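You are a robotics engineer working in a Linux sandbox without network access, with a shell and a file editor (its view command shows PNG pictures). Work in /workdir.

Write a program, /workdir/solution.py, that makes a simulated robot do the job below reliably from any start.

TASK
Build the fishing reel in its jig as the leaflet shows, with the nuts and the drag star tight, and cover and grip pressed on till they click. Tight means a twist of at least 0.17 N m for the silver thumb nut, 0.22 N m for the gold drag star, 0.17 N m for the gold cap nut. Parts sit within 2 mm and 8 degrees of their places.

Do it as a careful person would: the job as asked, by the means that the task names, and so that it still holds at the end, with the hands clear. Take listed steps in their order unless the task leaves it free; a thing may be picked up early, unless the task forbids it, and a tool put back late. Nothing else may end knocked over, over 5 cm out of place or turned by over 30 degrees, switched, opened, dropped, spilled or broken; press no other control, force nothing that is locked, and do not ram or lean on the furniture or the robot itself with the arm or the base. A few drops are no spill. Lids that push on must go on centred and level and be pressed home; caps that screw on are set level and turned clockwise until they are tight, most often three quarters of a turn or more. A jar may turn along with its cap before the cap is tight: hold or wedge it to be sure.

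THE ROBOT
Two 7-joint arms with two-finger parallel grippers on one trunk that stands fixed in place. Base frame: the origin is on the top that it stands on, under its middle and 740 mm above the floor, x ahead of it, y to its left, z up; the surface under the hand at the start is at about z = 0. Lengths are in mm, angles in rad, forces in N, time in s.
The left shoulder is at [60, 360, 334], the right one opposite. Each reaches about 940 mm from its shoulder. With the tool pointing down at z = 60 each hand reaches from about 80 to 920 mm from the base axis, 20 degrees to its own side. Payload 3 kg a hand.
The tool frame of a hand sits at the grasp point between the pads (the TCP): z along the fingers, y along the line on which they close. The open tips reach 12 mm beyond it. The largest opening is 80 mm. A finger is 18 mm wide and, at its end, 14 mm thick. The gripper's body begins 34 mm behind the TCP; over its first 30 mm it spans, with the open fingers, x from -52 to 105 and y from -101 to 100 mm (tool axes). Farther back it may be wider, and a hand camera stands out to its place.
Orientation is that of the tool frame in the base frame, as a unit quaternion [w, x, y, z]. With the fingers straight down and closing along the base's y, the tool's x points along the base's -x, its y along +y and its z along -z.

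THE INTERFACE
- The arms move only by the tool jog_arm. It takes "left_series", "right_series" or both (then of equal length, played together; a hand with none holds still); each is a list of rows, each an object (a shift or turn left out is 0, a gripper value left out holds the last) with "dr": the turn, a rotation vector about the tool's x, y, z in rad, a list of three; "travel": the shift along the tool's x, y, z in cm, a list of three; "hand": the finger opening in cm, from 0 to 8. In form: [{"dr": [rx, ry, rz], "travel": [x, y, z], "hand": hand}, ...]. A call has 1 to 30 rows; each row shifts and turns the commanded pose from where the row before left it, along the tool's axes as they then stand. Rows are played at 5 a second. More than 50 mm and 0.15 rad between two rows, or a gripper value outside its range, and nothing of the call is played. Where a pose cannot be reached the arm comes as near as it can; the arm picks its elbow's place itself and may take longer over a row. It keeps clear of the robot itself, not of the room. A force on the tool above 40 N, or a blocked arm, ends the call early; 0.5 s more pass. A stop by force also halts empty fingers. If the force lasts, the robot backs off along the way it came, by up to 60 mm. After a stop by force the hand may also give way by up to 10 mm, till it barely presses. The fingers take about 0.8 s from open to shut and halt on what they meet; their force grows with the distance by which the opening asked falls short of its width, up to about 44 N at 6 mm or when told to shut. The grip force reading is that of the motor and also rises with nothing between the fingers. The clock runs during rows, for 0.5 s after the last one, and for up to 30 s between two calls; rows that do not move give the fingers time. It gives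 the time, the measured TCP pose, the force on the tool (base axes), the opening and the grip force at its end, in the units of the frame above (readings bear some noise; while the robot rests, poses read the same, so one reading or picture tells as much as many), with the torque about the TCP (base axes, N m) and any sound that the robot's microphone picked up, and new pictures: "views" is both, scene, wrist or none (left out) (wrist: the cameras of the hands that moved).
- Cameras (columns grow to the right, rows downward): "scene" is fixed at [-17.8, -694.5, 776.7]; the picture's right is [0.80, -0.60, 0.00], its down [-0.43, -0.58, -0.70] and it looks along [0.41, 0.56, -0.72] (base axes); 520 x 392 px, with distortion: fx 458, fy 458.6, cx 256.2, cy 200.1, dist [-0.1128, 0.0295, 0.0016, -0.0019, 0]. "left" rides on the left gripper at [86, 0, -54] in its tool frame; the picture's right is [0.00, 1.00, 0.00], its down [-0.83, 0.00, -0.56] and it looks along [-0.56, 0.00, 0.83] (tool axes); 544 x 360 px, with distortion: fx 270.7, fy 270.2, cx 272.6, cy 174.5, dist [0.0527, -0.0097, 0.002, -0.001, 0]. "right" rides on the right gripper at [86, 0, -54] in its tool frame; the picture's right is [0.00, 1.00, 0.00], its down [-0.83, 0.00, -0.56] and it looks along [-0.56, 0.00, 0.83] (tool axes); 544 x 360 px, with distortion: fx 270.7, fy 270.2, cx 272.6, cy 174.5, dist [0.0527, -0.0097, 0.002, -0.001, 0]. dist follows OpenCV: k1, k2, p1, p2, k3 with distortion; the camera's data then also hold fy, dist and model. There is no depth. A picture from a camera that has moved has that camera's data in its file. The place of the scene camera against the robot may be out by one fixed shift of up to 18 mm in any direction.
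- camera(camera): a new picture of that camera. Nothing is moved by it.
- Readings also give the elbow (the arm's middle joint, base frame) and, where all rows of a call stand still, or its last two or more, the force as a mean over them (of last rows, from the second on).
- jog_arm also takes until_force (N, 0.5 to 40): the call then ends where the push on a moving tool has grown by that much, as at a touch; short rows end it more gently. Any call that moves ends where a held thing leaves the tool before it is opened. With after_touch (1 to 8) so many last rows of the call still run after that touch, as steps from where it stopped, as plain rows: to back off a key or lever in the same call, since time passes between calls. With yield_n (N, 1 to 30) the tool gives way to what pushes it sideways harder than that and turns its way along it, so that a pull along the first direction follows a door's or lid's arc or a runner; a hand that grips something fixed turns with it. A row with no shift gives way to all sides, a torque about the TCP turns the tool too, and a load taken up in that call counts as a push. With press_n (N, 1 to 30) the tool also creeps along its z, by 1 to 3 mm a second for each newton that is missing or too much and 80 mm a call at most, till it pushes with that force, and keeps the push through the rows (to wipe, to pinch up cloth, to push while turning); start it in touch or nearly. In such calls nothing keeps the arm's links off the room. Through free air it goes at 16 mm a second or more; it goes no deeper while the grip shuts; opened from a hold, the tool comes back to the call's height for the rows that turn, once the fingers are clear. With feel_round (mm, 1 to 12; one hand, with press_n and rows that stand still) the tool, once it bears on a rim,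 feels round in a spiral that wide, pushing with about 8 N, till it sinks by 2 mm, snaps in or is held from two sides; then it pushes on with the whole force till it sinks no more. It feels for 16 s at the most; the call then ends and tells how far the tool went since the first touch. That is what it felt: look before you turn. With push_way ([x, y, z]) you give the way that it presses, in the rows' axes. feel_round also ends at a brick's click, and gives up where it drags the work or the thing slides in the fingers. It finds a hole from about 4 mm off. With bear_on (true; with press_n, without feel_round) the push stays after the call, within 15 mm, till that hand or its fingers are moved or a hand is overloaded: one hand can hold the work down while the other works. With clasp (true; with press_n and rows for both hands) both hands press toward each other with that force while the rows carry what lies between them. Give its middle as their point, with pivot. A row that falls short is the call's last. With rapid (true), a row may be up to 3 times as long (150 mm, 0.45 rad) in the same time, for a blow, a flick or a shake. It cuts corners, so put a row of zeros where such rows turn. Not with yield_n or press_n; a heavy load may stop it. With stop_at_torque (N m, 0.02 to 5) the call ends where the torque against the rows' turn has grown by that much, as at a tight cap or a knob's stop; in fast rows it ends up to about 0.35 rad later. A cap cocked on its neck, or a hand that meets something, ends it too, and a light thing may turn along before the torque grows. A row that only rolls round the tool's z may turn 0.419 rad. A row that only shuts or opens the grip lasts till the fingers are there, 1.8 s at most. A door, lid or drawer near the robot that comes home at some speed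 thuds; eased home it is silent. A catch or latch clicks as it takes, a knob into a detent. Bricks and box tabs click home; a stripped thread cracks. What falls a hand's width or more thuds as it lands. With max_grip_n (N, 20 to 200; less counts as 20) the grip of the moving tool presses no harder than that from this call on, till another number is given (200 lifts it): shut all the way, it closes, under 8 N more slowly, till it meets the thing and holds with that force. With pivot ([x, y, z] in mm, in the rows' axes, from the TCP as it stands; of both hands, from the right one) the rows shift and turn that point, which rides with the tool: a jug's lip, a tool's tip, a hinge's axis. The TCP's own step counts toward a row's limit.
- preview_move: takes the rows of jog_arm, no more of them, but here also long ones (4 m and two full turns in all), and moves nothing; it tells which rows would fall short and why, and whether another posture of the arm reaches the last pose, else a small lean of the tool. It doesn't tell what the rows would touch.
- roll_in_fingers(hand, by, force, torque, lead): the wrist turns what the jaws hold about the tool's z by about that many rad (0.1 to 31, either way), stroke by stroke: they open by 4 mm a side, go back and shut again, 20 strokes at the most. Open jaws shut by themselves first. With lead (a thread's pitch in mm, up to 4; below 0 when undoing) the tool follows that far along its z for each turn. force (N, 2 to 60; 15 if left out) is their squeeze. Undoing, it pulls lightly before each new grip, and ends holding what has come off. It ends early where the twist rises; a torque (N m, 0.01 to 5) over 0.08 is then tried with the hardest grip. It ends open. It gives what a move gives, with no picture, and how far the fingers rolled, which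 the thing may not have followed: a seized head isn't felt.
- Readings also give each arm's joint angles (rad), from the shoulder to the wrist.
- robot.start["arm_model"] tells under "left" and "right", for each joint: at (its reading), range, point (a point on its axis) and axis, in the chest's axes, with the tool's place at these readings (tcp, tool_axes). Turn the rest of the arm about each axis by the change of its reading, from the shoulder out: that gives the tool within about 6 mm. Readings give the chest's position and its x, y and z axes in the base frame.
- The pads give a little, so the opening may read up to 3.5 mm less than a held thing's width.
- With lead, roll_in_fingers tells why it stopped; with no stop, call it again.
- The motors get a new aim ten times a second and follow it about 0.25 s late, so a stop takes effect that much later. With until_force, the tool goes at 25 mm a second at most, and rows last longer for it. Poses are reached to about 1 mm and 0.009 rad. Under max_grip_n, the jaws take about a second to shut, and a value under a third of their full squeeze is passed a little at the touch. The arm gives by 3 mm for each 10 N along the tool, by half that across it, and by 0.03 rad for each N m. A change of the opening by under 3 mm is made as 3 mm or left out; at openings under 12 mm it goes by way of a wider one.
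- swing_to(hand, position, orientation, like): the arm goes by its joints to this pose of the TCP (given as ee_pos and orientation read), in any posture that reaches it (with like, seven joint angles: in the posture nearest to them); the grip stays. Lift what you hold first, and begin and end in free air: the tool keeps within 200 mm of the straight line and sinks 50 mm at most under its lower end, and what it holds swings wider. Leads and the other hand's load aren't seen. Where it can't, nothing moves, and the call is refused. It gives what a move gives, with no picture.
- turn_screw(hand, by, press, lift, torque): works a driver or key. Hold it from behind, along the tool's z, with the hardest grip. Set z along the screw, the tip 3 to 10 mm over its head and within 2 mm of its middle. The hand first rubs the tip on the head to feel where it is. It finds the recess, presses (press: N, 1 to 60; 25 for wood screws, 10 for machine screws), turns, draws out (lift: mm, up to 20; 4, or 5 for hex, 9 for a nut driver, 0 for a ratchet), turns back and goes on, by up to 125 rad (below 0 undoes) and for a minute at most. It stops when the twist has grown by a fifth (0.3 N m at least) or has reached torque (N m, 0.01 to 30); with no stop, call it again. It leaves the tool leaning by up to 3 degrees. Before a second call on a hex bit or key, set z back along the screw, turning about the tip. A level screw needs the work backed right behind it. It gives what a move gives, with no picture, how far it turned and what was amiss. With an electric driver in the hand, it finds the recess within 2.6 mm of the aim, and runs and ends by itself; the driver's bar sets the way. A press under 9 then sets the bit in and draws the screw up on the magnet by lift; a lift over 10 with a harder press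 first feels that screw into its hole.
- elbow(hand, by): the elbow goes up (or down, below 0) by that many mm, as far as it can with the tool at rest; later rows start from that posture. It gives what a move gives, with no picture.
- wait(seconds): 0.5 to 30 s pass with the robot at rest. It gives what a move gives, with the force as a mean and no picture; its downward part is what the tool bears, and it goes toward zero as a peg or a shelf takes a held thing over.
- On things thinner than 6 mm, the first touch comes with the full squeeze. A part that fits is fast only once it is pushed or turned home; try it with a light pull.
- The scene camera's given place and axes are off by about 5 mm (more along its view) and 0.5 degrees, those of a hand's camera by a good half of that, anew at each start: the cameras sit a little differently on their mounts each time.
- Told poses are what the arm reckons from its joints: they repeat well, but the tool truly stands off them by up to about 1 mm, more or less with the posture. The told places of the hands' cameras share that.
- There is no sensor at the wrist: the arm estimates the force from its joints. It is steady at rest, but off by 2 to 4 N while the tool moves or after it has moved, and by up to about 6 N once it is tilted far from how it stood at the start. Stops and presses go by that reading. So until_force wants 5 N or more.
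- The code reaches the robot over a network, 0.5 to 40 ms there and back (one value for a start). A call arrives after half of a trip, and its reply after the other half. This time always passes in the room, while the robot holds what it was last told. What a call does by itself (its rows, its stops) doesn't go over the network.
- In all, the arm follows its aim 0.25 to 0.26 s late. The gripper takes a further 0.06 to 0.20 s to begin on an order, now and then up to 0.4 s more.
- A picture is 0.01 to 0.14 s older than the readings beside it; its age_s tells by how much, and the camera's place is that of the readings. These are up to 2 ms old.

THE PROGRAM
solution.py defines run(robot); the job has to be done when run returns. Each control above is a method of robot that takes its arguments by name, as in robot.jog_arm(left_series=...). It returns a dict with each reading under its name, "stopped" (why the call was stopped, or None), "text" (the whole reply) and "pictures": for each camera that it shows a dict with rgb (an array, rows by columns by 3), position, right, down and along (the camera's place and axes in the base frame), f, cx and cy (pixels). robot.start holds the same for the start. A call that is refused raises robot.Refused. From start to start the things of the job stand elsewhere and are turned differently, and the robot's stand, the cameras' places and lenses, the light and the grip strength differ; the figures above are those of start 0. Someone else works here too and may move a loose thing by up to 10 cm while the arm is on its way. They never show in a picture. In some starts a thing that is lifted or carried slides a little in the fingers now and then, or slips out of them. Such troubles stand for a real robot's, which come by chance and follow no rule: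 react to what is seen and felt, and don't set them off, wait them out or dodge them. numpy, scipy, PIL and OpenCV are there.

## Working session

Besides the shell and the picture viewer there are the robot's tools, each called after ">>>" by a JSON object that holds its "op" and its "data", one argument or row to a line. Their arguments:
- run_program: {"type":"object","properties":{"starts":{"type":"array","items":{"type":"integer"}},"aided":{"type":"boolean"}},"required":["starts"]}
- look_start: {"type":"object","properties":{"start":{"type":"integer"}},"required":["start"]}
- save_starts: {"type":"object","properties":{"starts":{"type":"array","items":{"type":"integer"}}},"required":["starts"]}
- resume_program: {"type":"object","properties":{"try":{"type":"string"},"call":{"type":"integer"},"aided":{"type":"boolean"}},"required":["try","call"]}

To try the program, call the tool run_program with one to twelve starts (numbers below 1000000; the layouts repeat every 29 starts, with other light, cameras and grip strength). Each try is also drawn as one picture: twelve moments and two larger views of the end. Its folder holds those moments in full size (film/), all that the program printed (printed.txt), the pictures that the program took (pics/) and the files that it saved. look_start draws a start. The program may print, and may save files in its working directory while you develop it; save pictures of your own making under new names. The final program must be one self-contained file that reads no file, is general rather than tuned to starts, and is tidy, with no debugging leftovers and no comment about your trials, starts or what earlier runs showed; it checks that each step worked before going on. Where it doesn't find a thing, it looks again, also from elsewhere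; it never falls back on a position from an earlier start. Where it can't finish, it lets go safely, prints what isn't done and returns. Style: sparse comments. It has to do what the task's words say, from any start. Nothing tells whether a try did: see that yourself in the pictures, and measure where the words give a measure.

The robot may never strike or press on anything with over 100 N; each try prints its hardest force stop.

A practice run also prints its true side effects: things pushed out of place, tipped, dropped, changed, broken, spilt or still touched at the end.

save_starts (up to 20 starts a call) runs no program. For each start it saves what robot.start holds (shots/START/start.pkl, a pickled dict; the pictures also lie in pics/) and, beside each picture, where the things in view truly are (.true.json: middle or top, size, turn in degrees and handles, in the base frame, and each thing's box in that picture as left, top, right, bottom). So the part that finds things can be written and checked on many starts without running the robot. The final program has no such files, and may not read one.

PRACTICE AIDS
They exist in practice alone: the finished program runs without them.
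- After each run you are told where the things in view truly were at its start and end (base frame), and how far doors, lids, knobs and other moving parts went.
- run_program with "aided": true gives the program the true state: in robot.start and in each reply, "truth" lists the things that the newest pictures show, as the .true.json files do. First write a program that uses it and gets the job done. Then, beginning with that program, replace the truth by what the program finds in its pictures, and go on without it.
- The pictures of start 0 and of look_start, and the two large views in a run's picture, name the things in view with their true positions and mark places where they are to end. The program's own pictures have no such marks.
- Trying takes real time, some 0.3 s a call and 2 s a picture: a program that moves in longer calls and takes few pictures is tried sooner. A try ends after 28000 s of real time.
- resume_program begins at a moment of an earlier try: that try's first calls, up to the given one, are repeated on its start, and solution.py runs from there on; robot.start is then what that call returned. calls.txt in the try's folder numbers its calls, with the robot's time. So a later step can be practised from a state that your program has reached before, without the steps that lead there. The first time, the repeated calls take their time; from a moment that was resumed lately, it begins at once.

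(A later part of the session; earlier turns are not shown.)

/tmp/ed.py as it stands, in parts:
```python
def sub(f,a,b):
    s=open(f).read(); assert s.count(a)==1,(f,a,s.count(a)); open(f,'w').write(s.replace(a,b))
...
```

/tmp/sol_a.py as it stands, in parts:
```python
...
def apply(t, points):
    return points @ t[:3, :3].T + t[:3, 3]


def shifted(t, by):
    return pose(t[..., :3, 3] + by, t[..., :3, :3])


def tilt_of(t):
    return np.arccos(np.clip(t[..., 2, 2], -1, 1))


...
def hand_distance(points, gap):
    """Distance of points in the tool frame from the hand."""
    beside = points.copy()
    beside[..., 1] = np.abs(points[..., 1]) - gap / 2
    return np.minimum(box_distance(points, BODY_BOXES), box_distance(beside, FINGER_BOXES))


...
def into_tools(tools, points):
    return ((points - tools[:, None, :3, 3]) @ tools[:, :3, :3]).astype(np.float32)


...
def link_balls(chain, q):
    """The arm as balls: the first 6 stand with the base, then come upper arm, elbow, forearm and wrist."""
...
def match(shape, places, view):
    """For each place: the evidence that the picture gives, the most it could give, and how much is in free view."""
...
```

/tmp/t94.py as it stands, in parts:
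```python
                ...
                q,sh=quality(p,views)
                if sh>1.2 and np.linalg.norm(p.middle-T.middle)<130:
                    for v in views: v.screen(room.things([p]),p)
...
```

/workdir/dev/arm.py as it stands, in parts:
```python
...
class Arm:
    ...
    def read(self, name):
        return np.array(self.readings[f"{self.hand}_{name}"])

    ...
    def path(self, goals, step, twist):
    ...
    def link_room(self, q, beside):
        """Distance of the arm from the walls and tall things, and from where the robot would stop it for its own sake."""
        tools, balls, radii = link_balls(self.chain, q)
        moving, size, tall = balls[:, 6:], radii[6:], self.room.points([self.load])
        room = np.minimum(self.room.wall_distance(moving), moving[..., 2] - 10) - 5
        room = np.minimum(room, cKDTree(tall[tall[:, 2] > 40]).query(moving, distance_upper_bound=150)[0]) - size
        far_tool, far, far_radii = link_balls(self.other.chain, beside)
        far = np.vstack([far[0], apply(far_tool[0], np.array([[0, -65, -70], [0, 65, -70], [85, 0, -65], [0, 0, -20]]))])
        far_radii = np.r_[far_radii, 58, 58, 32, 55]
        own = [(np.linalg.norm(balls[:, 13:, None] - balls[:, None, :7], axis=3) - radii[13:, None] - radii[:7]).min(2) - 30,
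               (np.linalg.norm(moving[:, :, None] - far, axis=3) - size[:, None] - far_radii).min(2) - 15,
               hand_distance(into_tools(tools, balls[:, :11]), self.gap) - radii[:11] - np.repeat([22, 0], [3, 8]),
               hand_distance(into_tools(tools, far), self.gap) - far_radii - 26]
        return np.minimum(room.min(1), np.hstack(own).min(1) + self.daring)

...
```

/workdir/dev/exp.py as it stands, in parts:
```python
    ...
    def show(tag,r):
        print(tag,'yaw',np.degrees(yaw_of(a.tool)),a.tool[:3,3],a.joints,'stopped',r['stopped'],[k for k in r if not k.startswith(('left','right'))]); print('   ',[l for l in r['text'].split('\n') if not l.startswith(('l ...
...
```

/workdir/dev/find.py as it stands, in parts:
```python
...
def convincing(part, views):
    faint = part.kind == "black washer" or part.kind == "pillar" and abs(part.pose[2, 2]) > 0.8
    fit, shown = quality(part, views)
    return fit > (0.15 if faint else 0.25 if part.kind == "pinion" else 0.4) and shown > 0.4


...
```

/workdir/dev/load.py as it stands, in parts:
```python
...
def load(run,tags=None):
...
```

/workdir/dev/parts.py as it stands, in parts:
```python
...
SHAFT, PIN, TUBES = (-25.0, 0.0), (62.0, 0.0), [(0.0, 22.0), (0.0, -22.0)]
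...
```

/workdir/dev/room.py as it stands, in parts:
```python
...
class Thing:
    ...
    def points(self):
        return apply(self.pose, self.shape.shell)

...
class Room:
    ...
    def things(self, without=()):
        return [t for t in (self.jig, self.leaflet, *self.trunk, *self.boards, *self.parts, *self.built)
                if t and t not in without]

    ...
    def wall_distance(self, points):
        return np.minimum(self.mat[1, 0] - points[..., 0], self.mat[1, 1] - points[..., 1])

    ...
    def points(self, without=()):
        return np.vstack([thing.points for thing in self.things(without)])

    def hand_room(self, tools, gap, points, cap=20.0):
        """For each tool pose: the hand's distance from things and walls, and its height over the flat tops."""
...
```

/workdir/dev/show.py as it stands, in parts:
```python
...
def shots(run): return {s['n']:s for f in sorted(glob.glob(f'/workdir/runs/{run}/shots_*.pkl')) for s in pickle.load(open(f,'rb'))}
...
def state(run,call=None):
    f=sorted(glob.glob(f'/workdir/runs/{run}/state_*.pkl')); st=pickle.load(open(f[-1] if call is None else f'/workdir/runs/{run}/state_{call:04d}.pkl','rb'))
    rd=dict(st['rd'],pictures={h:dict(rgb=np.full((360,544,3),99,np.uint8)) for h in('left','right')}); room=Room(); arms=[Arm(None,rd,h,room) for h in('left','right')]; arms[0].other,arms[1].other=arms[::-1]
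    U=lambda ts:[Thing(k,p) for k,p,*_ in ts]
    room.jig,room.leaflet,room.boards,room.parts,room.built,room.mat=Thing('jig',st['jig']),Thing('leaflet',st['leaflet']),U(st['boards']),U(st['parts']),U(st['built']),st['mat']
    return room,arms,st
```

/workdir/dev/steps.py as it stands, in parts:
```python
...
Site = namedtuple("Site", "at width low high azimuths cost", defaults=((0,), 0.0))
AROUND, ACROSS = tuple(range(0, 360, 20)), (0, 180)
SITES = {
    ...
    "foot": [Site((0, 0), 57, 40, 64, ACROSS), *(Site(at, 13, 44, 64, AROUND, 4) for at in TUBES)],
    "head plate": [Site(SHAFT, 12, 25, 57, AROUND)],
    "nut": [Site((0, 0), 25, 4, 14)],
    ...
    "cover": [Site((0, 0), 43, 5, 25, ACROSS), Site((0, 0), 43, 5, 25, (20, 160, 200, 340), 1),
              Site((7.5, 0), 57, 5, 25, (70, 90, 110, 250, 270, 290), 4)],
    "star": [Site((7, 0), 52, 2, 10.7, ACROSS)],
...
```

```bash
cd /workdir/runs/035_start66; grep -E "^(29[6-9]|30[01]|31[5-7]|34[0-2]|36[2-5]) " trace.txt | cut -c1-330; cd /workdir; python3 dev/show.py 035_start66 | grep -E "foot|head plate" | head -70
```

```text
296 676.3 left swing_to {'position': '(414.85 284.34 83.42)', 'like': '(0.06 0.24 0.19 2.48 -0.21 0.95 -3.23)'} -> (415.30 284.50 83.40) q (0.04 0.24 0.21 2.48 -0.23 0.95 -3.22) F (1.20 -1.00 -1.00) gap 70.5  
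298 678.6 left jog_arm {'left_series': 2, 'until_force': '12'} -> (415.80 283.80 50.90) q (0.04 0.33 0.20 2.46 -0.26 0.88 -3.19) F (1.10 -1.00 -1.50) gap 70.5  
299 680.1 left jog_arm {'left_series': 4, 'until_force': '8'} -> (415.80 283.30 43.20) q (0.04 0.35 0.20 2.47 -0.27 0.84 -3.18) F (-0.70 -1.30 -0.50) gap 70.5  stopped in row 4 (left hand): the force on the tool changed by as much as was asked; the commanded pose now li
300 681.6 left wait {'seconds': '1.00'} -> (415.60 283.60 44.20) q (0.04 0.35 0.20 2.47 -0.27 0.85 -3.18) F (-1.50 -2.00 0.90) gap 70.5  
301 684.5 left jog_arm {'left_series': 6, 'until_force': '15'} -> (415.70 284.00 103.20) q (0.02 0.19 0.23 2.48 -0.20 0.99 -3.24) F (1.60 -1.60 -1.00) gap 70.5  
316 719.7 left jog_arm {'left_series': 2, 'until_force': '12'} -> (414.90 284.00 50.10) q (-0.50 0.45 0.71 2.44 -0.53 0.96 -2.99) F (1.30 -0.60 -2.00) gap 70.5  
317 720.9 left jog_arm {'left_series': 4, 'until_force': '8'} -> (415.30 283.90 45.80) q (-0.50 0.46 0.70 2.44 -0.54 0.95 -2.98) F (0.20 -0.10 -0.50) gap 70.5  stopped in row 3 (left hand): the force on the tool changed by as much as was asked; the commanded pose now li
341 774.9 left jog_arm {'left_series': 2, 'until_force': '12'} -> (415.50 284.40 50.60) q (0.44 0.33 -0.17 2.47 -0.09 0.85 -3.32) F (-0.20 -0.20 -1.50) gap 70.5  
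342 776.6 left jog_arm {'left_series': 4, 'until_force': '8'} -> (416.00 283.80 42.00) q (0.44 0.35 -0.17 2.48 -0.10 0.81 -3.31) F (-0.80 0.00 1.90) gap 70.5  stopped in row 4 (left hand): the force on the tool changed by as much as was asked; the commanded pose now li
363 829.0 right jog_arm {'right_series': 2, 'until_force': '12'} -> (415.60 284.60 49.70) q (0.92 1.02 0.07 1.25 0.56 1.01 -2.01) F (1.30 1.80 -1.20) gap 71.5  
364 830.4 right jog_arm {'right_series': 4, 'until_force': '8'} -> (415.50 285.10 40.30) q (0.93 1.03 0.06 1.25 0.56 0.98 -2.00) F (-1.80 1.80 3.00) gap 71.5  
365 831.9 right jog_arm {'right_series': 1, 'max_grip_n': '20'} -> (415.00 285.20 39.30) q (0.93 1.03 0.06 1.25 0.55 0.98 -2.00) F (-2.30 2.00 2.70) gap 56.5  
72 left [312.2 150.8 124. ] [('inspect', ['foot'])]
73 left [298.3 175.5 138.9] [('inspect', ['foot'])]
74 left [346.9 208.9 124. ] [('inspect', ['foot'])]
75 right [354.  141.4  87.3] [('pick', ['foot'])]
76 right [278.6 191.4  78. ] [('pick', ['foot'])]
78 right [402.8  19.9  70.6] [('held', ['foot'])]
79 right [441.4 -16.6 127. ] [('inspect', ['foot'])]
80 right [425.1  11.6 134. ] [('inspect', ['foot'])]
81 right [383.2  -1.1 126.6] [('inspect', ['foot'])]
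82 left [462.8 -55.7  77. ] [('pick', ['foot'])]
83 left [437.8  20.   67.8] [('pick', ['foot'])]
85 left [420.5 281.5  57.6] [('held', ['foot'])]
86 left [426.3 327.  136.6] [('inspect', ['foot'])]
87 left [409.1 298.3 143.6] [('inspect', ['foot'])]
88 left [441.7 268.8 136.6] [('inspect', ['foot'])]
89 left [414.6 359.3  93.1] [('pick', ['foot'])]
90 left [415.3 284.5  83.4] [('pick', ['foot'])]
91 left [448.1 289.3 136.9] [('inspect', ['foot'])]
92 left [414.5 285.1 143.9] [('inspect', ['foot'])]
93 left [440.4 348.9 123.7] [('inspect', ['foot'])]
94 left [415.3 359.5  93.1] [('pick', ['foot'])]
95 left [415.2 284.1  82.9] [('pick', ['foot'])]
96 left [441.8 268.6 136.3] [('inspect', ['foot'])]
97 left [405.3 280.1 144.1] [('inspect', ['foot'])]
98 right [368.3 267.7 136.5] [('inspect', ['foot'])]
99 left [415.  359.4  93.5] [('pick', ['foot'])]
100 left [415.4 284.1  83.3] [('pick', ['foot'])]
101 left [442.4 268.7 136.6] [('inspect', ['foot'])]
102 left [410.7 281.8 144.1] [('inspect', ['foot'])]
103 left [465.2 323.5 123. ] [('inspect', ['foot'])]
104 right [415.3 358.5  93.7] [('pick', ['foot'])]
105 right [415.1 284.1  82.3] [('pick', ['foot'])]
108 right [313.   49.6 164.2] [('held', ['foot']), ('host', ['tail plate', 'bush', 'spool'])]
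109 right [313.2  49.7 147.6] [('held', ['foot'])]
110 right [330.1  24.5 132.6] [('host', ['tail plate', 'bush', 'spool']), ('check', ['foot'])]
111 right [334.7  51.9 136.8] [('host', ['tail plate', 'bush', 'spool']), ('check', ['foot'])]
117 right [318.9 172.2 197.8] [('host', ['tail plate', 'bush', 'spool', 'foot'])]
118 right [268.4  97.2 187.2] [('held', ['pillar']), ('host', ['tail plate', 'bush', 'spool', 'foot'])]
120 right [292.5 104.4 133.4] [('host', ['tail plate', 'bush', 'spool', 'foot']), ('check', ['pillar'])]
121 right [266.3  89.9 137.3] [('host', ['tail plate', 'bush', 'spool', 'foot']), ('check', ['pillar'])]
127 right [319.4  81.7 201.7] [('host', ['tail plate', 'bush', 'spool', 'foot', 'pillar'])]
128 right [269.8   6.4 192.6] [('held', ['pillar']), ('host', ['tail plate', 'bush', 'spool', 'foot', 'pillar'])]
130 right [292.6  -3.5 133.8] [('host', ['tail plate', 'bush', 'spool', 'foot', 'pillar']), ('check', ['pillar'])]
131 right [265.9   6.4 137.1] [('host', ['tail plate', 'bush', 'spool', 'foot', 'pillar']), ('check', ['pillar'])]
132 left [535.9 476.  170.6] [('inspect', ['head plate'])]
133 left [583.8 444.7 182.6] [('inspect', ['head plate'])]
134 left [508.9 444.8 101.4] [('pick', ['head plate'])]
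135 left [583.9 470.3  91. ] [('pick', ['head plate'])]
137 left [309.9 -24.5 196.4] [('host', ['tail plate', 'bush', 'spool', 'foot', 'pillar', 'pillar'])]
138 left [260.6  51.4 185.8] [('held', ['head plate']), ('host', ['tail plate', 'bush', 'spool', 'foot', 'pillar', 'pillar'])]
139 left [259.8  51.2 169.3] [('held', ['head plate'])]
140 left [420.4  30.8  71.1] [('held', ['head plate'])]
141 left [478.6   6.1 170.2] [('inspect', ['head plate'])]
142 left [421.5   3.4 182.5] [('inspect', ['head plate'])]
143 left [370.5 -44.1  99.4] [('pick', ['head plate'])]
144 left [420.   30.8  90.7] [('pick', ['head plate'])]
146 left [309.8 -24.3 195.6] [('host', ['tail plate', 'bush', 'spool', 'foot', 'pillar', 'pillar'])]
147 left [259.6  50.8 185.3] [('held', ['head plate']), ('host', ['tail plate', 'bush', 'spool', 'foot', 'pillar', 'pillar'])]
148 left [259.8  50.2 168.7] [('held', ['head plate'])]
149 left [307.   63.5 203.7] [('host', ['tail plate', 'bush', 'spool', 'foot', 'pillar', 'pillar']), ('check', ['head plate'])]
150 left [281.7  55.5 207.8] [('host', ['tail plate', 'bush', 'spool', 'foot', 'pillar', 'pillar']), ('check', ['head plate'])]
166 right [269.7 167.3 162.7] [('host', ['tail plate', 'bush', 'spool', 'foot', 'pillar', 'pillar', 'frame'])]
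167 right [269.5  91.6 152.7] [('held', ['nut']), ('host', ['tail plate', 'bush', 'spool', 'foot', 'pillar', 'pillar', 'frame'])]
169 right [264.7  89.  187.1] [('host', ['tail plate', 'bush', 'spool', 'foot', 'pillar', 'pillar', 'frame']), ('check', ['nut'])]
170 right [275.1  92.  187.1] [('host', ['tail plate', 'bush', 'spool', 'foot', 'pillar', 'pillar', 'frame']), ('check', ['nut'])]
180 left [343.2  10.  162.3] [('host', ['tail plate', 'bush', 'spool', 'foot', 'pillar', 'pillar', 'frame', 'nut'])]
181 left [267.8   9.7 152.1] [('held', ['nut']), ('host', ['tail plate', 'bush', 'spool', 'foot', 'pillar', 'pillar', 'frame', 'nut'])]
183 left [290.   -2.  183.3] [('host', ['tail plate', 'bush', 'spool', 'foot', 'pillar', 'pillar', 'frame', 'nut']), ('check', ['nut'])]
184 left [270.2  15.3 187.2] [('host', ['tail plate', 'bush', 'spool', 'foot', 'pillar', 'pillar', 'frame', 'nut']), ('check', ['nut'])]
190 right [359.1   1.9 199.7] [('host', ['tail plate', 'bush', 'spool', 'foot', 'pillar', 'pillar', 'frame', 'nut', 'nut'])]
```

```bash
cd /workdir; python3 dev/show.py 035_start66 86 88 89 90 93 106; cat dev/parts.py | sed -n 1,70p
```

```text
def polar(r, angle):
    return r * np.cos(deg(angle)), r * np.sin(deg(angle))


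LONG_RODS, SHORT_RODS = [polar(44, 110), polar(44, -110)], [polar(44, 30), polar(44, -30)]
SHAFT, PIN, TUBES = (-25.0, 0.0), (62.0, 0.0), [(0.0, 22.0), (0.0, -22.0)]
STAR_ARMS = [hull(circle(3.6, 9, 0), circle(4.3, 22.7, 0)) @ turn(Z * a)[:2, :2].T for a in deg(np.arange(0, 360, 72))]


def bore(top, at=(0.0, 0.0), radius=3.1, chamfer=1.5):
    return lathe(None, (radius + chamfer, 0), (radius, chamfer), (radius, top - chamfer), (radius + chamfer, top), at=at)


HEAD_PLATE = [rod(BLACK, 52, 0, 10), rod(GOLD, 52, 4, 6), rod(SILVER, 6, 10, 59, SHAFT),
              prism(SILVER, oblong(7.8, 5.8, *SHAFT), 59, 66), rod(SILVER, 2.8, 66, 75, SHAFT)]
TAIL_PLATE = [rod(BLACK, 51.8, 18, 27), rod(None, 7.8, 20, 27), *(rod(SILVER, 2.7, 27, 110, at) for at in LONG_RODS),
              *(rod(SILVER, 2.7, 27, 97.5, at) for at in SHORT_RODS)]
SOLIDS = {
    "bush": [lathe(GOLD, (7.3, 0), (7.3, 6.7), (11, 6.7), (11, 16)), lathe(None, (3.3, 0), (3.3, 14.3), (5, 16))],
    "spool": [lathe(SILVER, (3, 0), (3, 5.2), (35.5, 5.2), (35.5, 7.2), (28.7, 10.2), (28.7, 61.5), (35.5, 65), (35.5, 67)),
              rod(BRAID, 28.7, 10.2, 61.5), lathe(None, (28.3, 62.7), (34, 67)),
              lathe(SILVER, (7.2, 62.7), (7.2, 71.8), (3.1, 71.8), (3.1, 91.5))],
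    "pillar": [rod(SILVER, 6.5, 0, 64), bore(64)],
    "foot": [*(rod(SILVER, 6.5, 0, 64, at) for at in TUBES), prism(SILVER, oblong(5, 44, 3), 20, 44),
             prism(SILVER, oblong(12, 20, 11), 24, 40), prism(SILVER, oblong(3.5, 91.5, 17.7), 23, 41),
             *(bore(64, at) for at in TUBES)],
    "head plate": [*HEAD_PLATE, *(rod(None, 2.9, 0, 10, at) for at in LONG_RODS + SHORT_RODS + [(0, 0)])],
    "frame": [*HEAD_PLATE, *(rod(SILVER, 2.7, 10, 18.5, at) for at in LONG_RODS), rod(SILVER, 3.1, 10, 24),
              *(rod(None, 2.9, 6, 10, at) for at in SHORT_RODS)],
    "tail plate": TAIL_PLATE,
    "nut": [lathe(SILVER, (7, 0), (7, 4), (12.6, 4), (12.6, 14)), rod(None, 2.7, 0, 14)],
    "gear": [rod(GOLD, 16.7, 0, 10), bore(10, radius=6.2, chamfer=1)],
    "pinion": [rod(SILVER, 6.5, 0, 12), bore(12, radius=3.2, chamfer=1)],
    "black washer": [rod(BLACK, 15, 0, 2.5), rod(None, 6.1, 0, 2.5)],
    "steel washer": [rod(SILVER, 15, 0, 3), rod(None, 6.3, 0, 3)],
    "sleeve": [lathe(SILVER, (15, 0), (15, 2), (9, 2), (9, 17)), rod(None, 6, 0, 17)],
    "cover": [prism(BLACK, hull(circle(21.4), circle(11.2, 25)), 0, 25), prism(None, hull(circle(19), circle(9, 25)), 0, 22),
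              rod(None, 9.4, 0, 25)],
    "star": [rod(GOLD, 10.4, 0, 11.7), *(prism(GOLD, arm, 2, 10.7) for arm in STAR_ARMS), rod(None, 5.8, 0, 12)],
    "crank": [prism(SILVER, hull(circle(9, -15), circle(9, *PIN)), 0, 8), prism(None, oblong(8.3, 6.3), 0, 8),
              rod(SILVER, 2.8, 8, 29.5, PIN)],
    "cap": [lathe(GOLD, (12.4, 0), (12.4, 10.3), (9.2, 14)), rod(None, 3, 0, 10)],
    "grip": [lathe(BLACK, (7.5, 0), (7.5, 5), (11, 5), (13.4, 8), (13.4, 19.6), (12, 19.6), (12, 21.5), (13.4, 21.5),
                   (13.4, 28), (9.4, 32)), rod(None, 3.1, 0, 24)],
    "jig": [prism(WOOD, hull(*(circle(6, x, y) for x in (-66.5, 66.5) for y in (-66.5, 66.5))), 0, 18),
            *TAIL_PLATE, *(rod(SILVER, 6.1, 18, 24.3, polar(59, a)) for a in (45, 135, 225, 315))],
    "left board": [prism(WOOD, oblong(220, 320), 0, 10), prism(WOOD, oblong(8, 16, -61, 100), 10, 33),
                   rod(WOOD, 10, 10, 18, (-70, -125)), rod(WOOD, 11, 10, 24, (55, 110)),
                   *(rod(WOOD, 2.4, 10, 22, at) for at in ((-72, -60.5), (-72, -5.5), (-78, 78), (-78, 122)))],
    "right board": [prism(WOOD, oblong(220, 320), 0, 10), *(prism(WOOD, oblong(26, 8, 68, y), 10, 18) for y in (-100, -64)),
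                    *(lathe(WOOD, (10, 10), (10, 18), (4.5, 18), (4.5, 22), at=(-5, y)) for y in (125, 55, -15)),
                    rod(WOOD, 2.5, 10, 15, (-75, 125))],
    "post": [rod(BLACK, 51, 0, 75), prism(BLACK, oblong(112, 60, 20), 75, 108), prism(BLACK, oblong(90, 64, -55), 100, 250)],
    "pole": [prism(BLACK, oblong(170, 110, -115), 250, 950)],
    "arm base": [prism(OTHER, hull(circle(72), oblong(26, 192, -8), oblong(2, 136, -140)), 0, 27),
                 prism(OTHER, hull(circle(66), oblong(40, 160, -30), oblong(2, 130, -140)), 27, 80)],
    "leaflet": [prism(OTHER, np.array([[0.0, 0], [193, 0], [134, 265]]), -210, 210)],
}

SEATS = {"pillar": (0, [(-72, -60.5, 10), (-72, -5.5, 10)]), "steel washer": (1, [(-5, 55, 18)]),
         "black washer": (1, [(-5, 125, 18), (-5, -15, 18)])}
LARGE = ["spool", "head plate", "foot", "crank", "cover", "star"]
SMALL = ["bush", "gear", "cap", "pillar", "pillar", "nut", "nut", "pinion", "steel washer", "sleeve",
         "black washer", "black washer", "grip"]


@cache
def shape_of(kind):
    coarse = {"post": 3.0, "pole": 9.0, "arm base": 3.0, "leaflet": 4.0, "left board": 1.0, "right board": 1.0}
    return Shape(*SOLIDS[kind], cell=coarse.get(kind, 0.5), detail=500 if kind in ("jig", *coarse) else 90)
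```

View /tmp/m.png

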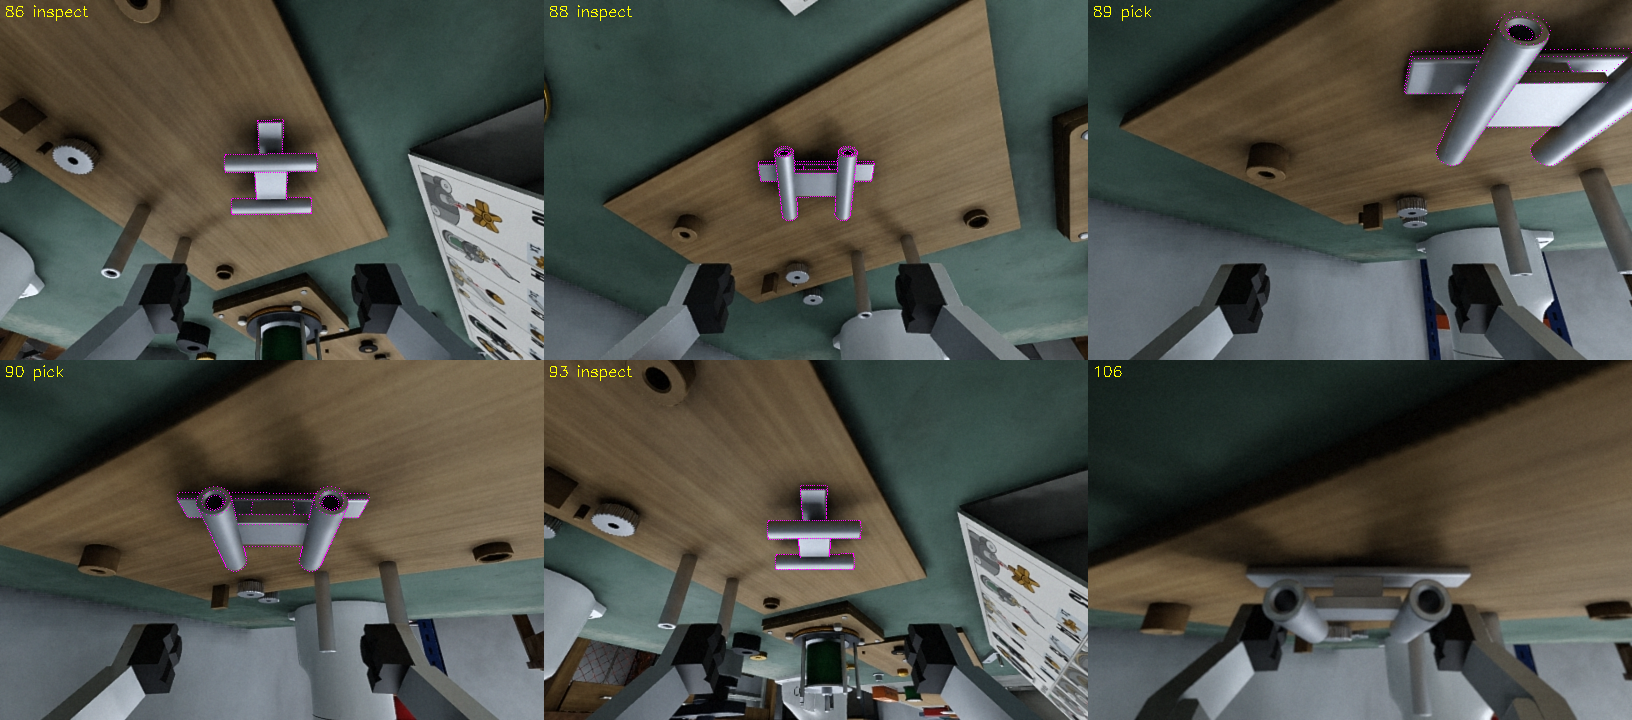

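```bash
cat > /tmp/t97.py <<'E'
import sys,re; sys.argv=['x']
exec(open('/workdir/dev/show.py').read())
S=shots('035_start66'); room,arms,st=state('035_start66',221)
print(room.leaflet.pose, [t for s in S.values() for t in s['truth'] or [] if 'leaf' in t['name']][:1])
foot=Thing(*S[90]['notes'][0][1][0])
for a,q in ((0,(0.04,0.35,0.20,2.47,-0.27,0.84,-3.18)),(0,(-0.50,0.46,0.70,2.44,-0.54,0.95,-2.98)),(1,(0.93,1.03,0.06,1.25,0.56,0.98,-2.00))):
    arm=arms[a]; T=shifted(S[90]['tool'],-45*Z)[None]; _,b,r=link_balls(arm.chain,q)
    for t in room.things()+[foot]:
        p=into_tools(T,t.points); d=hand_distance(p,70.5)[0]; e=(cKDTree(t.points).query(b[0,6:])[0]-r[6:])
        if min(d.min(),e.min())<30: print(a,t.kind,d.min(),p[0,d.argmin()],t.points[d.argmin()],e.min(),e.argmin()+6)
    print(room.hand_room(T,70.5,room.points()))
E
cd /tmp; python3 t97.py
```

```text
[[  1.    0.   -0.  505.3]
 [ -0.   -0.   -1.   36.3]
 [ -0.    1.   -0.    0. ]
 [  0.    0.    0.    1. ]] []
0 leaflet 3.1155262 [108.3  -5.7 -76. ] [532.6 224.1  50. ] 56.020116288950106 17
0 foot 6.8365135 [-2.8 28.4 12.2] [393.8 264.1  29.1] 135.89390602740448 17
(array([2.1]), array([13.]))
0 leaflet 3.1155262 [108.3  -5.7 -76. ] [532.6 224.1  50. ] 54.39006092371032 17
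0 foot 6.8365135 [-2.8 28.4 12.2] [393.8 264.1  29.1] 137.71405163995433 17
(array([2.1]), array([13.]))
1 leaflet 3.1155262 [108.3  -5.7 -76. ] [532.6 224.1  50. ] 56.80203624203324 17
1 foot 6.8365135 [-2.8 28.4 12.2] [393.8 264.1  29.1] 132.37432936997848 17
(array([2.1]), array([13.]))
```

```bash
cat > /tmp/t98.py <<'E'
import sys,re; sys.argv=['x']
exec(open('/workdir/dev/show.py').read())
for f in sorted(glob.glob('/workdir/runs/0[23][0-9]_*/shots_05_*.pkl')):
    if f.split('/')[3]<'027': continue
    out=[]
    for s in pickle.load(open(f,'rb')):
        if s.get('load') and s['load'][0]=='head plate':
            t=[t for t in s['truth'] or [] if 'head plate' in t['name']]; L=s['load'][1]
            out.append((tuple((L[:3,:3]@X).round(1)),round(s['gap'],1),t[0]['tilt'] if t else None, round(np.degrees(tilt_of(s['tool']@L)))))
    last=None; line=''
    for o in out:
        if o[0]!=last: line+=f'\n     com dir {o[0]} gap {o[1]}: '; last=o[0]
        line+=f'{o[2]}({o[3]}) '
    print(f.split('/')[3],line)
E
cd /tmp; python3 t98.py
```

```text
027_start0 
     com dir (-0.5, -0.9, -0.1) gap 11.7: 0(0) 0(0) 0(0) 0(0) 
027_start14 
     com dir (-0.9, 0.3, -0.2) gap 11.8: 0(0) 
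     com dir (-0.9, 0.4, -0.2) gap 11.8: 0(0) 0(0) 0(0) 
027_start9 
     com dir (-1.0, -0.0, -0.3) gap 11.7: 0(0) 0(0) 0(0) 0(0) 
028_start29 
     com dir (-0.5, -0.9, -0.1) gap 11.7: 0(0) 0(0) 0(0) 0(0) 
028_start34 
     com dir (-1.0, 0.0, -0.3) gap 11.9: 0(0) 0(0) 32(0) 15(0) 15(0) 0(0) 
028_start37 
     com dir (0.7, 0.6, 0.2) gap 11.8: 0(0) 
     com dir (0.7, 0.7, 0.2) gap 11.8: 0(0) 0(0) 0(0) 
028_start38 
     com dir (-1.0, 0.0, -0.3) gap 11.8: 0(0) 0(0) 0(0) 0(0) 
028_start43 
     com dir (-0.9, 0.3, -0.2) gap 11.8: 0(0) 0(0) 0(0) 0(0) 
032_start30 
     com dir (-1.0, 0.0, -0.3) gap 11.9: 0(0) 1(0) 0(0) 0(0) 
032_start32 
     com dir (-1.0, -0.0, -0.3) gap 11.9: 0(0) 0(0) 0(0) 0(0) 
032_start33 
     com dir (0.1, -1.0, 0.1) gap 11.5: 0(0) 0(0) 0(0) 0(0) 
032_start35 
     com dir (-1.0, -0.0, -0.3) gap 11.8: 0(0) 23(0) 23(0) 23(0) 23(0) 
032_start36 
     com dir (-1.0, -0.0, -0.3) gap 11.8: 0(0) 0(0) 0(0) 0(0) 
032_start39 
     com dir (-0.7, 0.6, -0.2) gap 11.8: 0(0) 0(0) 0(0) 0(0) 
034_start41 
     com dir (-0.7, 0.6, -0.2) gap 11.8: 0(0) 
     com dir (-0.8, 0.6, -0.2) gap 11.8: 9(0) 9(0) 9(0) 
034_start42 
     com dir (-1.0, -0.0, -0.3) gap 11.9: 0(0) 0(0) 0(0) 0(0) 
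034_start46 
     com dir (-1.0, -0.0, -0.3) gap 11.7: 0(0) 0(0) 0(0) 0(0) 
034_start47 
     com dir (-0.9, -0.3, -0.0) gap 11.9: 9(9) 0(0) 
     com dir (0.7, 0.6, 0.2) gap 11.7: 0(0) 0(0) 0(0) 0(0) 
034_start72 
     com dir (-0.9, 0.3, -0.2) gap 11.7: 0(0) 
     com dir (-0.9, 0.4, -0.2) gap 11.7: 0(0) 0(0) 0(0) 
035_start32 
     com dir (-1.0, 0.0, -0.3) gap 11.9: 0(0) 0(0) 0(0) 0(0) 
035_start36 
     com dir (-1.0, -0.0, -0.3) gap 11.8: 0(0) 0(0) 0(0) 0(0) 
035_start44 
     com dir (-1.0, -0.0, -0.3) gap 11.9: 0(0) 0(0) 0(0) 0(0) 
035_start58 
     com dir (-0.5, -0.9, -0.1) gap 11.8: 0(0) 
     com dir (0.9, -0.3, 0.2) gap 11.8: 0(0) 0(0) 0(0) 0(0) 
035_start63 
     com dir (-1.0, -0.0, -0.3) gap 11.8: 0(0) 0(0) 0(0) 0(0) 
035_start66 
     com dir (0.7, 0.6, 0.2) gap 11.8: 0(0) 6(0) 6(0) 6(0) 4(0) 
     com dir (0.2, 1.0, 0.0) gap 11.5: 0(0) 0(0) 0(0) 0(0) 
035_start74 
     com dir (-0.5, 0.9, -0.1) gap 11.5: 0(0) 0(0) 0(0) 0(0) 
```

```bash
cd /workdir/runs/035_start74; awk '/== STEP 0/{f=1} /== STEP 3/{f=0} f' log.txt | grep -v -E "there\?|pick shift|  gap|host|lower" | cut -c1-200 | head -70;  awk '/== STEP 7/{f=1} /== STEP 8/{f=0} f' log.txt | grep -v stroke | cut -c1-200 | head -24
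```

```text
[99] == STEP 0 bush t 213.00 real 655.51 cpu 156.45 MB 461
[105] plan bush (401.95 560.36 8.04) 0.00 <0.1 -1.4 -0.0 y161.0 t0> True 3.73 left drop 0.00 hold (-3.00 0.00 20.70) lean -8.00 cpu 17.89
[116] TROUBLE the bush slipped out
[125]   found bush (411.23 556.24 10.05) 61.44 247.45 <-0.2 -1.2 -0.1 y154.0 t58>
[133] plan bush (411.09 556.66 10.04) 58.56 <-0.1 -1.7 -0.0 y154.0 t58> True 3.87 left drop 0.00 hold (-3.00 0.00 20.70) lean -8.00 cpu 16.05
[150] TROUBLE the bush slipped out
[159]   found bush (275.71 190.02 9.40) 54.38 279.50 <-0.7 -0.0 0.6 y-154.0 t58>
[174]   review pinion (339.22 181.67 6.09) (224.30 244.87 7.48)
[181]   review pinion (339.22 181.67 6.09) (258.61 194.12 9.04)
[181] TROUBLE the pinion was moved
[198] hindrance spool (237.20 226.38 53.02) True
[198] plan spool (237.20 226.38 53.02) 24.97 <-0.2 -0.4 -0.0 y176.0 t25> False 1.40 right drop 0.00 hold (0.00 0.00 87.50) lean -15.00 cpu 211.59
[203]   review pillar (284.47 305.09 42.12) (282.89 305.16 42.04)
[208] TROUBLE the spool slipped out
[218]   found spool (225.86 272.67 51.74) 22.54 2712.92 <-0.9 0.3 0.3 y-131.0 t24>
[233] hindrance spool (226.07 272.67 52.08) True
[233] plan spool (226.07 272.67 52.08) 23.07 <-1.1 0.3 -0.1 y-131.0 t24> False 2.74 right drop 0.00 hold (0.00 0.00 89.00) lean -30.00 cpu 191.14
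[238]   review pillar (284.47 305.09 42.12) (283.02 304.97 42.10)
[249]    held (0.01 0.30 -0.31) px 0.85 (0.71 0.39 0.35 0.31) true <-0.7 0.6 0.5 y170.0 t0>
[251]   set down (420.00 40.34 0.00) 0.92
[263]   review pillar (284.47 305.09 42.12) (30.08 -77.27 9.46)
[268] hindrance pillar (282.91 305.03 42.03) True
[268] plan pillar (282.91 305.03 42.03) 0.00 <0.1 -0.0 -0.0 y-90.0 t0> False 1.12 right drop 0.00 hold (0.00 0.00 52.50) lean 0.00 cpu 163.59
[273]   review pillar (284.20 360.15 42.12) (282.78 360.81 42.11)
[283]    held (-0.27 -0.34 0.06) px 1.00 (0.43 0.22 0.22 0.12) true <0.2 -0.1 -0.1 y-134.0 t0>
[285]   set down (510.00 -244.66 0.00) -0.35
[303] hindrance pinion (259.09 193.50 7.04) False
[308] hindrance head plate (400.14 267.17 47.22) True
[308] plan head plate (400.14 267.17 47.22) 0.00 <-0.1 -0.2 0.8 y-90.0 t0> False 0.89 left drop 0.00 hold (-25.00 0.00 46.50) lean -15.00 cpu 304.90
[321]   holes 0.50
[327]    held (-0.05 -0.03 -0.11) px 0.31 (0.27 0.22 0.23 0.22) true <-1.6 -1.8 9.6 y-115.0 t21>
[329]   set down (180.00 -124.66 0.00) 0.31
[344] plan bush (275.04 190.55 9.57) 60.43 <-0.0 -0.6 0.4 y-154.0 t58> False 9.99 right drop 0.00 hold (9.00 0.00 19.20) lean 90.00 cpu 89.38
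[363]    held (-0.23 0.03 -0.42) px 1.42 (0.61 0.36 0.32 0.27) true <-0.3 -0.4 1.2 y-179.0 t87>
[365]   set down (210.00 3.34 11.00) 1.08
[375] plan bush (212.52 -5.27 10.93) 90.00 <-0.5 0.3 0.1 y180.0 t90> False 5.41 left drop 0.00 hold (-6.00 0.00 14.70) lean -60.00 cpu 34.28
[397]    held (-0.51 0.05 0.17) px 0.81 (0.60 0.29 0.29 0.26) true <-0.2 0.7 -0.1 y37.0 t21>
[399]   set down (406.41 247.90 12.57) -0.48
[407] plan bush (407.56 243.72 18.00) 0.00 <-1.6 -0.7 0.0 y38.0 t0> True 4.12 left drop 0.00 hold (-3.00 0.00 20.70) lean -8.00 cpu 19.39
[429]    held (-0.07 0.02 0.24) px 0.40 (0.62 0.15 0.15 0.13) true <-1.7 -0.7 0.2 y126.0 t1>
[431]    held (-0.17 -0.01 0.06) px 0.17 (0.66 0.23 0.22 0.18) true <-1.6 -0.7 0.3 y126.0 t1>
[432]   inserted (0.49 0.32 3.14) drop 0.00 inside 5.00
[441]   check (0.41 4.16 5.72 7.70) (0.71 0.58 0.49 0.37) 0 (0.26 0.18 0.41) true <-1.7 0.0 -0.4 y126.0 t0>
[442] == STEP 1 spool t 1084.40 real 3017.65 cpu 1490.89 MB 461
[447] plan spool (421.38 41.35 45.92) 0.00 <-1.4 -0.3 0.1 y170.0 t0> True 0.17 left drop 0.00 hold (0.00 0.00 87.50) lean 15.00 cpu 0.60
[463]    held (-0.16 0.19 0.46) px 0.59 (0.67 0.55 0.55 0.54) true <0.2 -0.0 -0.0 y176.0 t1>
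[465]    held (-0.02 -0.22 0.40) px 0.67 (0.66 0.60 0.61 0.57) true <0.6 -0.3 -0.0 y176.0 t1>
[466]   inserted (-0.59 0.31 2.97) drop 0.00 inside 11.20
[472]   check (0.24 4.53 6.03 7.75) (0.64 0.31 0.27 0.25) 0 (0.62 -1.14 0.24) true <-1.9 0.6 -0.3 y176.0 t0>
[473] == STEP 2 foot t 1131.80 real 3072.87 cpu 1499.48 MB 461
[483] plan foot (111.73 548.72 12.98) 90.00 <-1.7 0.3 0.0 y59.0 t90> False 11.39 left drop 0.00 hold (-8.46 25.08 52.00) lean -45.00 cpu 53.26
[484] TROUBLE the left arm has no free way
[498] plan foot (110.79 549.88 12.86) 90.00 <-0.8 -0.9 0.1 y59.0 t90> False 11.56 left drop 3.00 hold (-6.00 22.00 59.50) lean -30.00 cpu 51.35
[517]    held (-0.41 -0.11 0.46) px 0.70 (0.80 0.69 0.69 0.65) true <1.2 0.8 1.7 y150.0 t90>
[519]   set down (389.00 327.17 29.45) -0.65
[529] plan foot (403.53 354.07 22.95) 90.00 <-1.5 -1.1 0.0 y150.0 t90> True 2.89 left drop 34.00 hold (-3.00 0.00 58.50) lean 60.00 cpu 3.35
[549]    held (0.14 0.22 -0.01) px 0.61 (0.36 0.28 0.28 0.29) true <-1.3 1.0 0.9 y87.0 t180>
[551]    held (0.36 0.26 -0.17) px 0.75 (0.40 0.31 0.29 0.30) true <-1.2 1.2 0.6 y88.0 t180>
[552]   inserted (0.11 -0.87 34.78) drop 34.00 inside 68.40
[561]   check (0.35 3.13 4.73 6.04 7.78) (0.54 0.42 0.40 0.32 0.27) 0 (-0.76 0.10 0.35) true <-0.9 0.0 0.1 y88.0 t179>
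[862] == STEP 7 nut t 1838.80 real 4402.08 cpu 1728.28 MB 461
[871] plan nut (183.98 270.19 7.02) 0.00 <0.0 -0.2 -0.0 y168.0 t0> True 7.50 left drop 0.00 hold (0.00 0.00 15.00) lean 0.00 cpu 1.24
[882] TROUBLE the left arm did not get through: out of reach
[897] plan nut (184.06 270.30 7.08) 0.00 <-0.1 -0.3 -0.1 y168.0 t0> True 7.48 left drop 0.00 hold (0.00 0.00 15.00) lean 0.00 cpu 1.14
[907] !! FORCE 907 left jog_arm stopped in row 9 (left hand): the arm was blocked (arm near the robot's body); the commanded pose is now the measured on
[907] TROUBLE the left arm did not get through: stopped in row 9 (left hand): the arm was blocked (arm near the robot's body); the commanded pose is now the measured one
[925] plan nut (183.80 270.27 7.04) 0.00 <0.2 -0.3 -0.0 y168.0 t0> False 3.05 right drop 0.00 hold (0.00 0.00 16.50) lean -15.00 cpu 8.39
[934]   there? 0.82 0.65 1.00 False 0
[934]   pick shift (0.46 0.11 0.26) tilt 0.00 <-0.3 -0.4 -0.3 y168.0 t0> q (0.56 2.00) (0.38 0.42 0.28 0.45)
[937]   gap 24.10 25 17.20 (-0.57 0.42 -0.15) (3.10 0.40 2.30)
[944]    held (-0.14 0.23 -0.19) px 0.99 (0.64 -0.02 -0.01 -0.06) true <-0.2 0.1 -0.0 y140.0 t0>
[946]   set down (195.00 -50.39 0.00) -0.29
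[955] plan nut (194.95 -50.27 7.04) 0.00 <0.1 0.3 -0.0 y140.0 t0> True 1.11 left drop 0.00 hold (0.00 0.00 15.00) lean 0.00 cpu 0.77
[965]   there? 0.77 0.48 1.00 False 0
[965]   pick shift (1.49 -0.53 0.09) tilt 0.00 <-1.4 0.8 -0.1 y140.0 t0> q (0.69 2.00) (0.18 0.16 0.38 0.43)
[968]   gap 24.10 25 18.40 (0.18 -0.09 0.22) (0.80 -0.10 2.00)
[975]    held (-0.05 -0.03 0.07) px 0.14 (0.58 0.09 0.09 0.05) true <1.5 -0.3 -0.3 y-118.0 t0>
[975]   host frame (0.26 0.31 -0.07) (-0.08 -0.13 -0.30) (0.24 0.19 0.19 0.14 0.12) yaw -3.41 <-1.1 0.3 0.1 y-93.0 t0>
[977]    held (-0.11 -0.15 0.05) px 0.41 (0.57 0.14 0.13 0.08) true <1.2 -1.0 0.0 y-118.0 t0>
[978]    lower 6.52 (0.50 -0.10 1.70) True {'head pan, tilt': [0.361, 1.14], 'stops so far': 1}
[979]   inserted (0.92 0.40 6.42) drop 0.00 inside 7.80
[979]   screw (0.00 88.00) 6.20 (0.93 -0.08 0.03 2.84 0.01 0.38 0.38)
[1115]   host frame (0.12 0.34 -0.32) (0.02 -0.13 0.22) (0.29 0.23 0.27 0.22 0.20) yaw -3.19 <-0.1 -0.0 0.4 y-93.0 t0>
[1115]   check (0.01 3.04 4.43 6.07 7.91) (0.88 0.31 0.26 0.19 0.24) 0 (0.25 -0.13 0.01) true <-0.2 0.6 0.3 y-133.0 t0>
```

```bash
cd /workdir; cat > /tmp/t99.py <<'E'
import sys,re; sys.argv=['x']
exec(open('/workdir/dev/show.py').read())
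np.set_printoptions(precision=0)
P=lambda s:np.array(s.split(),float)
out=[]
for run in sorted(os.path.basename(r) for r in glob.glob('/workdir/runs/03[245]_*')+glob.glob('/workdir/runs/02[78]_*')):
    L=open(f'/workdir/runs/{run}/trace.txt').read().split('\n')
    try: room,arms,st=state(run)
    except Exception: continue
    for h in (0,1):
        M=[m for m in (re.match(r'(\d+) \S+ %s (\w+) .* q \((.*?)\)'%('left','right')[h],l) for l in L) if m]
        if not M: continue
        _,b,r=link_balls(arms[h].chain,np.array([P(m[3]) for m in M])); w=(room.wall_distance(b)-r)
        for m,x in zip(M,w):
            if x.min()<30: out.append((x.min().round(),x.argmin(),run,m[1],m[2],h))
print(len(out)); print(*sorted(out)[:50],sep='\n')
E
python3 /tmp/t99.py
```

```text
256
(-7.0, 15, '027_start0', '187', 'swing_to', 0)
(8.0, 10, '035_start44', '276', 'jog_arm', 0)
(8.0, 10, '035_start44', '277', 'wait', 0)
(9.0, 10, '035_start44', '278', 'jog_arm', 0)
(9.0, 10, '035_start44', '279', 'wait', 0)
(10.0, 17, '035_start58', '1', 'jog_arm', 0)
(10.0, 18, '027_start11', '2', 'jog_arm', 1)
(12.0, 8, '028_start29', '1359', 'jog_arm', 0)
(12.0, 14, '027_start0', '188', 'swing_to', 0)
(12.0, 17, '028_start38', '1', 'jog_arm', 0)
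(13.0, 10, '035_start44', '275', 'jog_arm', 0)
(13.0, 15, '035_start66', '564', 'swing_to', 0)
(13.0, 18, '027_start9', '1426', 'swing_to', 0)
(14.0, 8, '028_start29', '1266', 'jog_arm', 0)
(15.0, 8, '028_start29', '1269', 'jog_arm', 0)
(15.0, 8, '028_start29', '1271', 'jog_arm', 0)
(15.0, 8, '028_start29', '1281', 'jog_arm', 0)
(15.0, 8, '028_start29', '1282', 'jog_arm', 0)
(15.0, 8, '028_start29', '1291', 'jog_arm', 0)
(15.0, 8, '028_start29', '1311', 'jog_arm', 0)
(15.0, 8, '028_start29', '1312', 'jog_arm', 0)
(15.0, 8, '028_start29', '1326', 'jog_arm', 0)
(15.0, 8, '028_start29', '1327', 'jog_arm', 0)
(15.0, 8, '028_start29', '1336', 'jog_arm', 0)
(15.0, 8, '028_start29', '1337', 'jog_arm', 0)
(15.0, 8, '028_start29', '1343', 'jog_arm', 0)
(15.0, 18, '027_start0', '1221', 'swing_to', 1)
(15.0, 18, '028_start29', '271', 'swing_to', 0)
(15.0, 18, '035_start44', '1099', 'swing_to', 0)
(16.0, 8, '028_start29', '1274', 'jog_arm', 0)
(16.0, 8, '028_start29', '1278', 'jog_arm', 0)
(16.0, 8, '028_start29', '1288', 'jog_arm', 0)
(16.0, 8, '028_start29', '1292', 'jog_arm', 0)
(16.0, 8, '028_start29', '1293', 'jog_arm', 0)
(16.0, 8, '028_start29', '1298', 'jog_arm', 0)
(16.0, 8, '028_start29', '1300', 'jog_arm', 0)
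(16.0, 8, '028_start29', '1303', 'jog_arm', 0)
(16.0, 8, '028_start29', '1308', 'jog_arm', 0)
(16.0, 8, '028_start29', '1313', 'jog_arm', 0)
(16.0, 8, '028_start29', '1315', 'jog_arm', 0)
(16.0, 8, '028_start29', '1318', 'jog_arm', 0)
(16.0, 8, '028_start29', '1319', 'swing_to', 0)
(16.0, 8, '028_start29', '1320', 'jog_arm', 0)
(16.0, 8, '028_start29', '1328', 'jog_arm', 0)
(16.0, 8, '028_start29', '1333', 'jog_arm', 0)
(16.0, 8, '028_start29', '1335', 'jog_arm', 0)
(16.0, 8, '028_start29', '1345', 'jog_arm', 0)
(16.0, 8, '028_start29', '1353', 'jog_arm', 0)
(16.0, 8, '028_start29', '1354', 'swing_to', 0)
(16.0, 8, '028_start29', '1355', 'jog_arm', 0)
```

```bash
cd /workdir/dev; mkdir -p old/ctx10; cp *.py old/ctx10/; cat > /tmp/e1.py <<'E'
exec(open('/tmp/ed.py').read())
sub('arm.py',"room = np.minimum(self.room.wall_distance(moving), moving[..., 2] - 10) - 5","room = np.minimum(self.room.wall_distance(moving) - np.repeat([22, 7], [7, 6]), moving[..., 2] - 15)")
sub('room.py',"""        return np.vstack([thing.points for thing in self.things(without)])""","""        \"\"\"The surfaces to keep clear of; the leaflet's place is known only roughly.\"\"\"
        clouds = [thing.points for thing in self.things([self.leaflet, *without])]
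        if self.leaflet:
            clouds.append(apply(self.leaflet.pose, self.leaflet.shape.shell * [1, 1.03, 1.04] - 10 * X))
        return np.vstack(clouds)""")
sub('steps.py',"""[Site(SHAFT, 12, 25, 57, AROUND)]""","""[Site(SHAFT, 12, 25, 57, LENGTHWISE), Site(SHAFT, 12, 25, 57, AROUND, 3)]""")
sub('steps.py',"(70, 90, 110, 250, 270, 290), 4)","LENGTHWISE, 4)")
sub('steps.py',"AROUND, ACROSS = tuple(range(0, 360, 20)), (0, 180)","AROUND, ACROSS, LENGTHWISE = tuple(range(0, 360, 20)), (0, 180), (70, 90, 110, 250, 270, 290)")
sub('find.py',"""(0.15 if faint else 0.25 if part.kind == "pinion" else 0.4)""","""(0.15 if faint else 0.2 if part.kind in ("pinion", "grip") else 0.35)""")
E
cat /tmp/ed.py; python3 /tmp/e1.py; ./build.sh devlib devrun; cat /tmp/t72.py; sed -i 's/if sh>1.2 and np.linalg.norm(p.middle-T.middle)<130:/if sh>0.4:/' /tmp/t94.py; python3 /tmp/t94.py
```

```text
def sub(f,a,b):
    s=open(f).read(); assert s.count(a)==1,(f,a,s.count(a)); open(f,'w').write(s.replace(a,b))
def between(f,a,b,new):
    s=open(f).read(); i=s.index(a); j=s.index(b,i) if b else len(s); open(f,'w').write(s[:i]+new+s[j:])
# random placements: plan + route
import sys,os
src=open('/tmp/t61.py').read().replace("/workdir/solution.py",os.environ.get('SOL','/workdir/solution.py')); __name__='x'; exec(src)
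def put(arm,q,gap=None):
    T=arm.chain.forward(q)[0][0]; rd=arm.readings; h=arm.hand; rd[h+'_joint angles']=q; rd[h+'_ee_pos']=T[:3,3]; rd[h+'_orientation']=Rotation.from_matrix(T[:3,:3]).as_quat(scalar_first=True); arm.aim=T
    if gap is not None: rd[h+'_finger_gap']=gap
def case(seed):
    rng=np.random.default_rng(seed); run=['028_start29','028_start34','028_start38','028_start43','028_start45','028_start37'][seed%6]
    step=[0,1,2,3,5,6,8,9,13,14,15,16,17,18,2,14,16][seed//6%17]
    bench=bench_at(first(run),step); kind=STEPS[step].kind; ps=[p for p in bench.room.parts if p.kind==kind]
    if not ps: ps=[Thing(kind,np.eye(4))]; bench.room.parts+=ps
    for a in bench.arms: put(a,a.home)
    part=ps[0]; drop(bench,part,usual_down(kind),rng); return bench,step,part,rng,run
if os.environ.get('RANGE'):
  for seed in eval(os.environ['RANGE']):
    bench,step,part,rng,run=case(seed); head=f"{seed} {run[4:]} {part.kind} ({part.middle[0]:.0f},{part.middle[1]:.0f}) y{np.degrees(yaw_of(part.pose)):.0f}"
    f=Fitting(STEPS[step],bench); t0=time.process_time()
    msg=''
    for dare in (0,7,14,14):
        for a in bench.arms: a.daring=dare
        try:
            plan,direct=f.choose(part); arm=plan.arm; put(arm,arm.home,plan.gap); msg+=f" {'direct' if direct else 'rest'} c{plan.cost:.1f} {arm.hand}"
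            q=arm.chain.solve(shifted(plan.pick,Z*HOVER),plan.pick_joints,rounds=20)[0][0]
            try: arm.route(q); msg+=' OK'; break
            except Trouble: msg+=' NOWAY'; arm.shunned.append(q)
        except Trouble:
            msg+=' FAIL'
            if dare==14: break
    print(head,msg,f'cpu{time.process_time()-t0:.0f}',flush=True)
grip
44
(0.54, 0.24, '42', 233, (354.0, -481.0, 27.0))
(0.54, 0.03, '74', 317, (681.0, -202.0, 16.0))
(0.5, 0.19, '66', 290, (257.0, -533.0, 19.0))
(0.49, 0.18, '66', 290, (256.0, -533.0, 19.0))
(0.48, 0.08, '42', 223, (447.0, -485.0, 22.0))
(0.47, 0.04, '74', 317, (680.0, -193.0, 16.0))
(0.46, 0.11, '66', 300, (271.0, -535.0, 20.0))
(0.46, 0.11, '66', 300, (270.0, -535.0, 20.0))
(0.43, 0.08, '41', 209, (295.0, -484.0, 22.0))
(0.42, 0.14, '63', 277, (100.0, -578.0, 26.0))
pinion
52
(0.78, 0.57, '66', 263, (188.0, -535.0, 12.0))
(0.78, 0.54, '66', 290, (447.0, -523.0, 20.0))
(0.77, 0.6, '58', 328, (276.0, 100.0, 20.0))
(0.75, 0.28, '42', 233, (150.0, -492.0, 11.0))
(0.74, 0.49, '42', 233, (354.0, -490.0, 12.0))
(0.7, 0.58, '58', 328, (270.0, 97.0, 16.0))
(0.68, 0.41, '41', 229, (273.0, -485.0, 19.0))
(0.66, 0.34, '58', 311, (228.0, -587.0, 12.0))
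(0.65, 0.42, '58', 300, (375.0, -590.0, 18.0))
(0.65, 0.29, '66', 290, (187.0, -538.0, 13.0))
```

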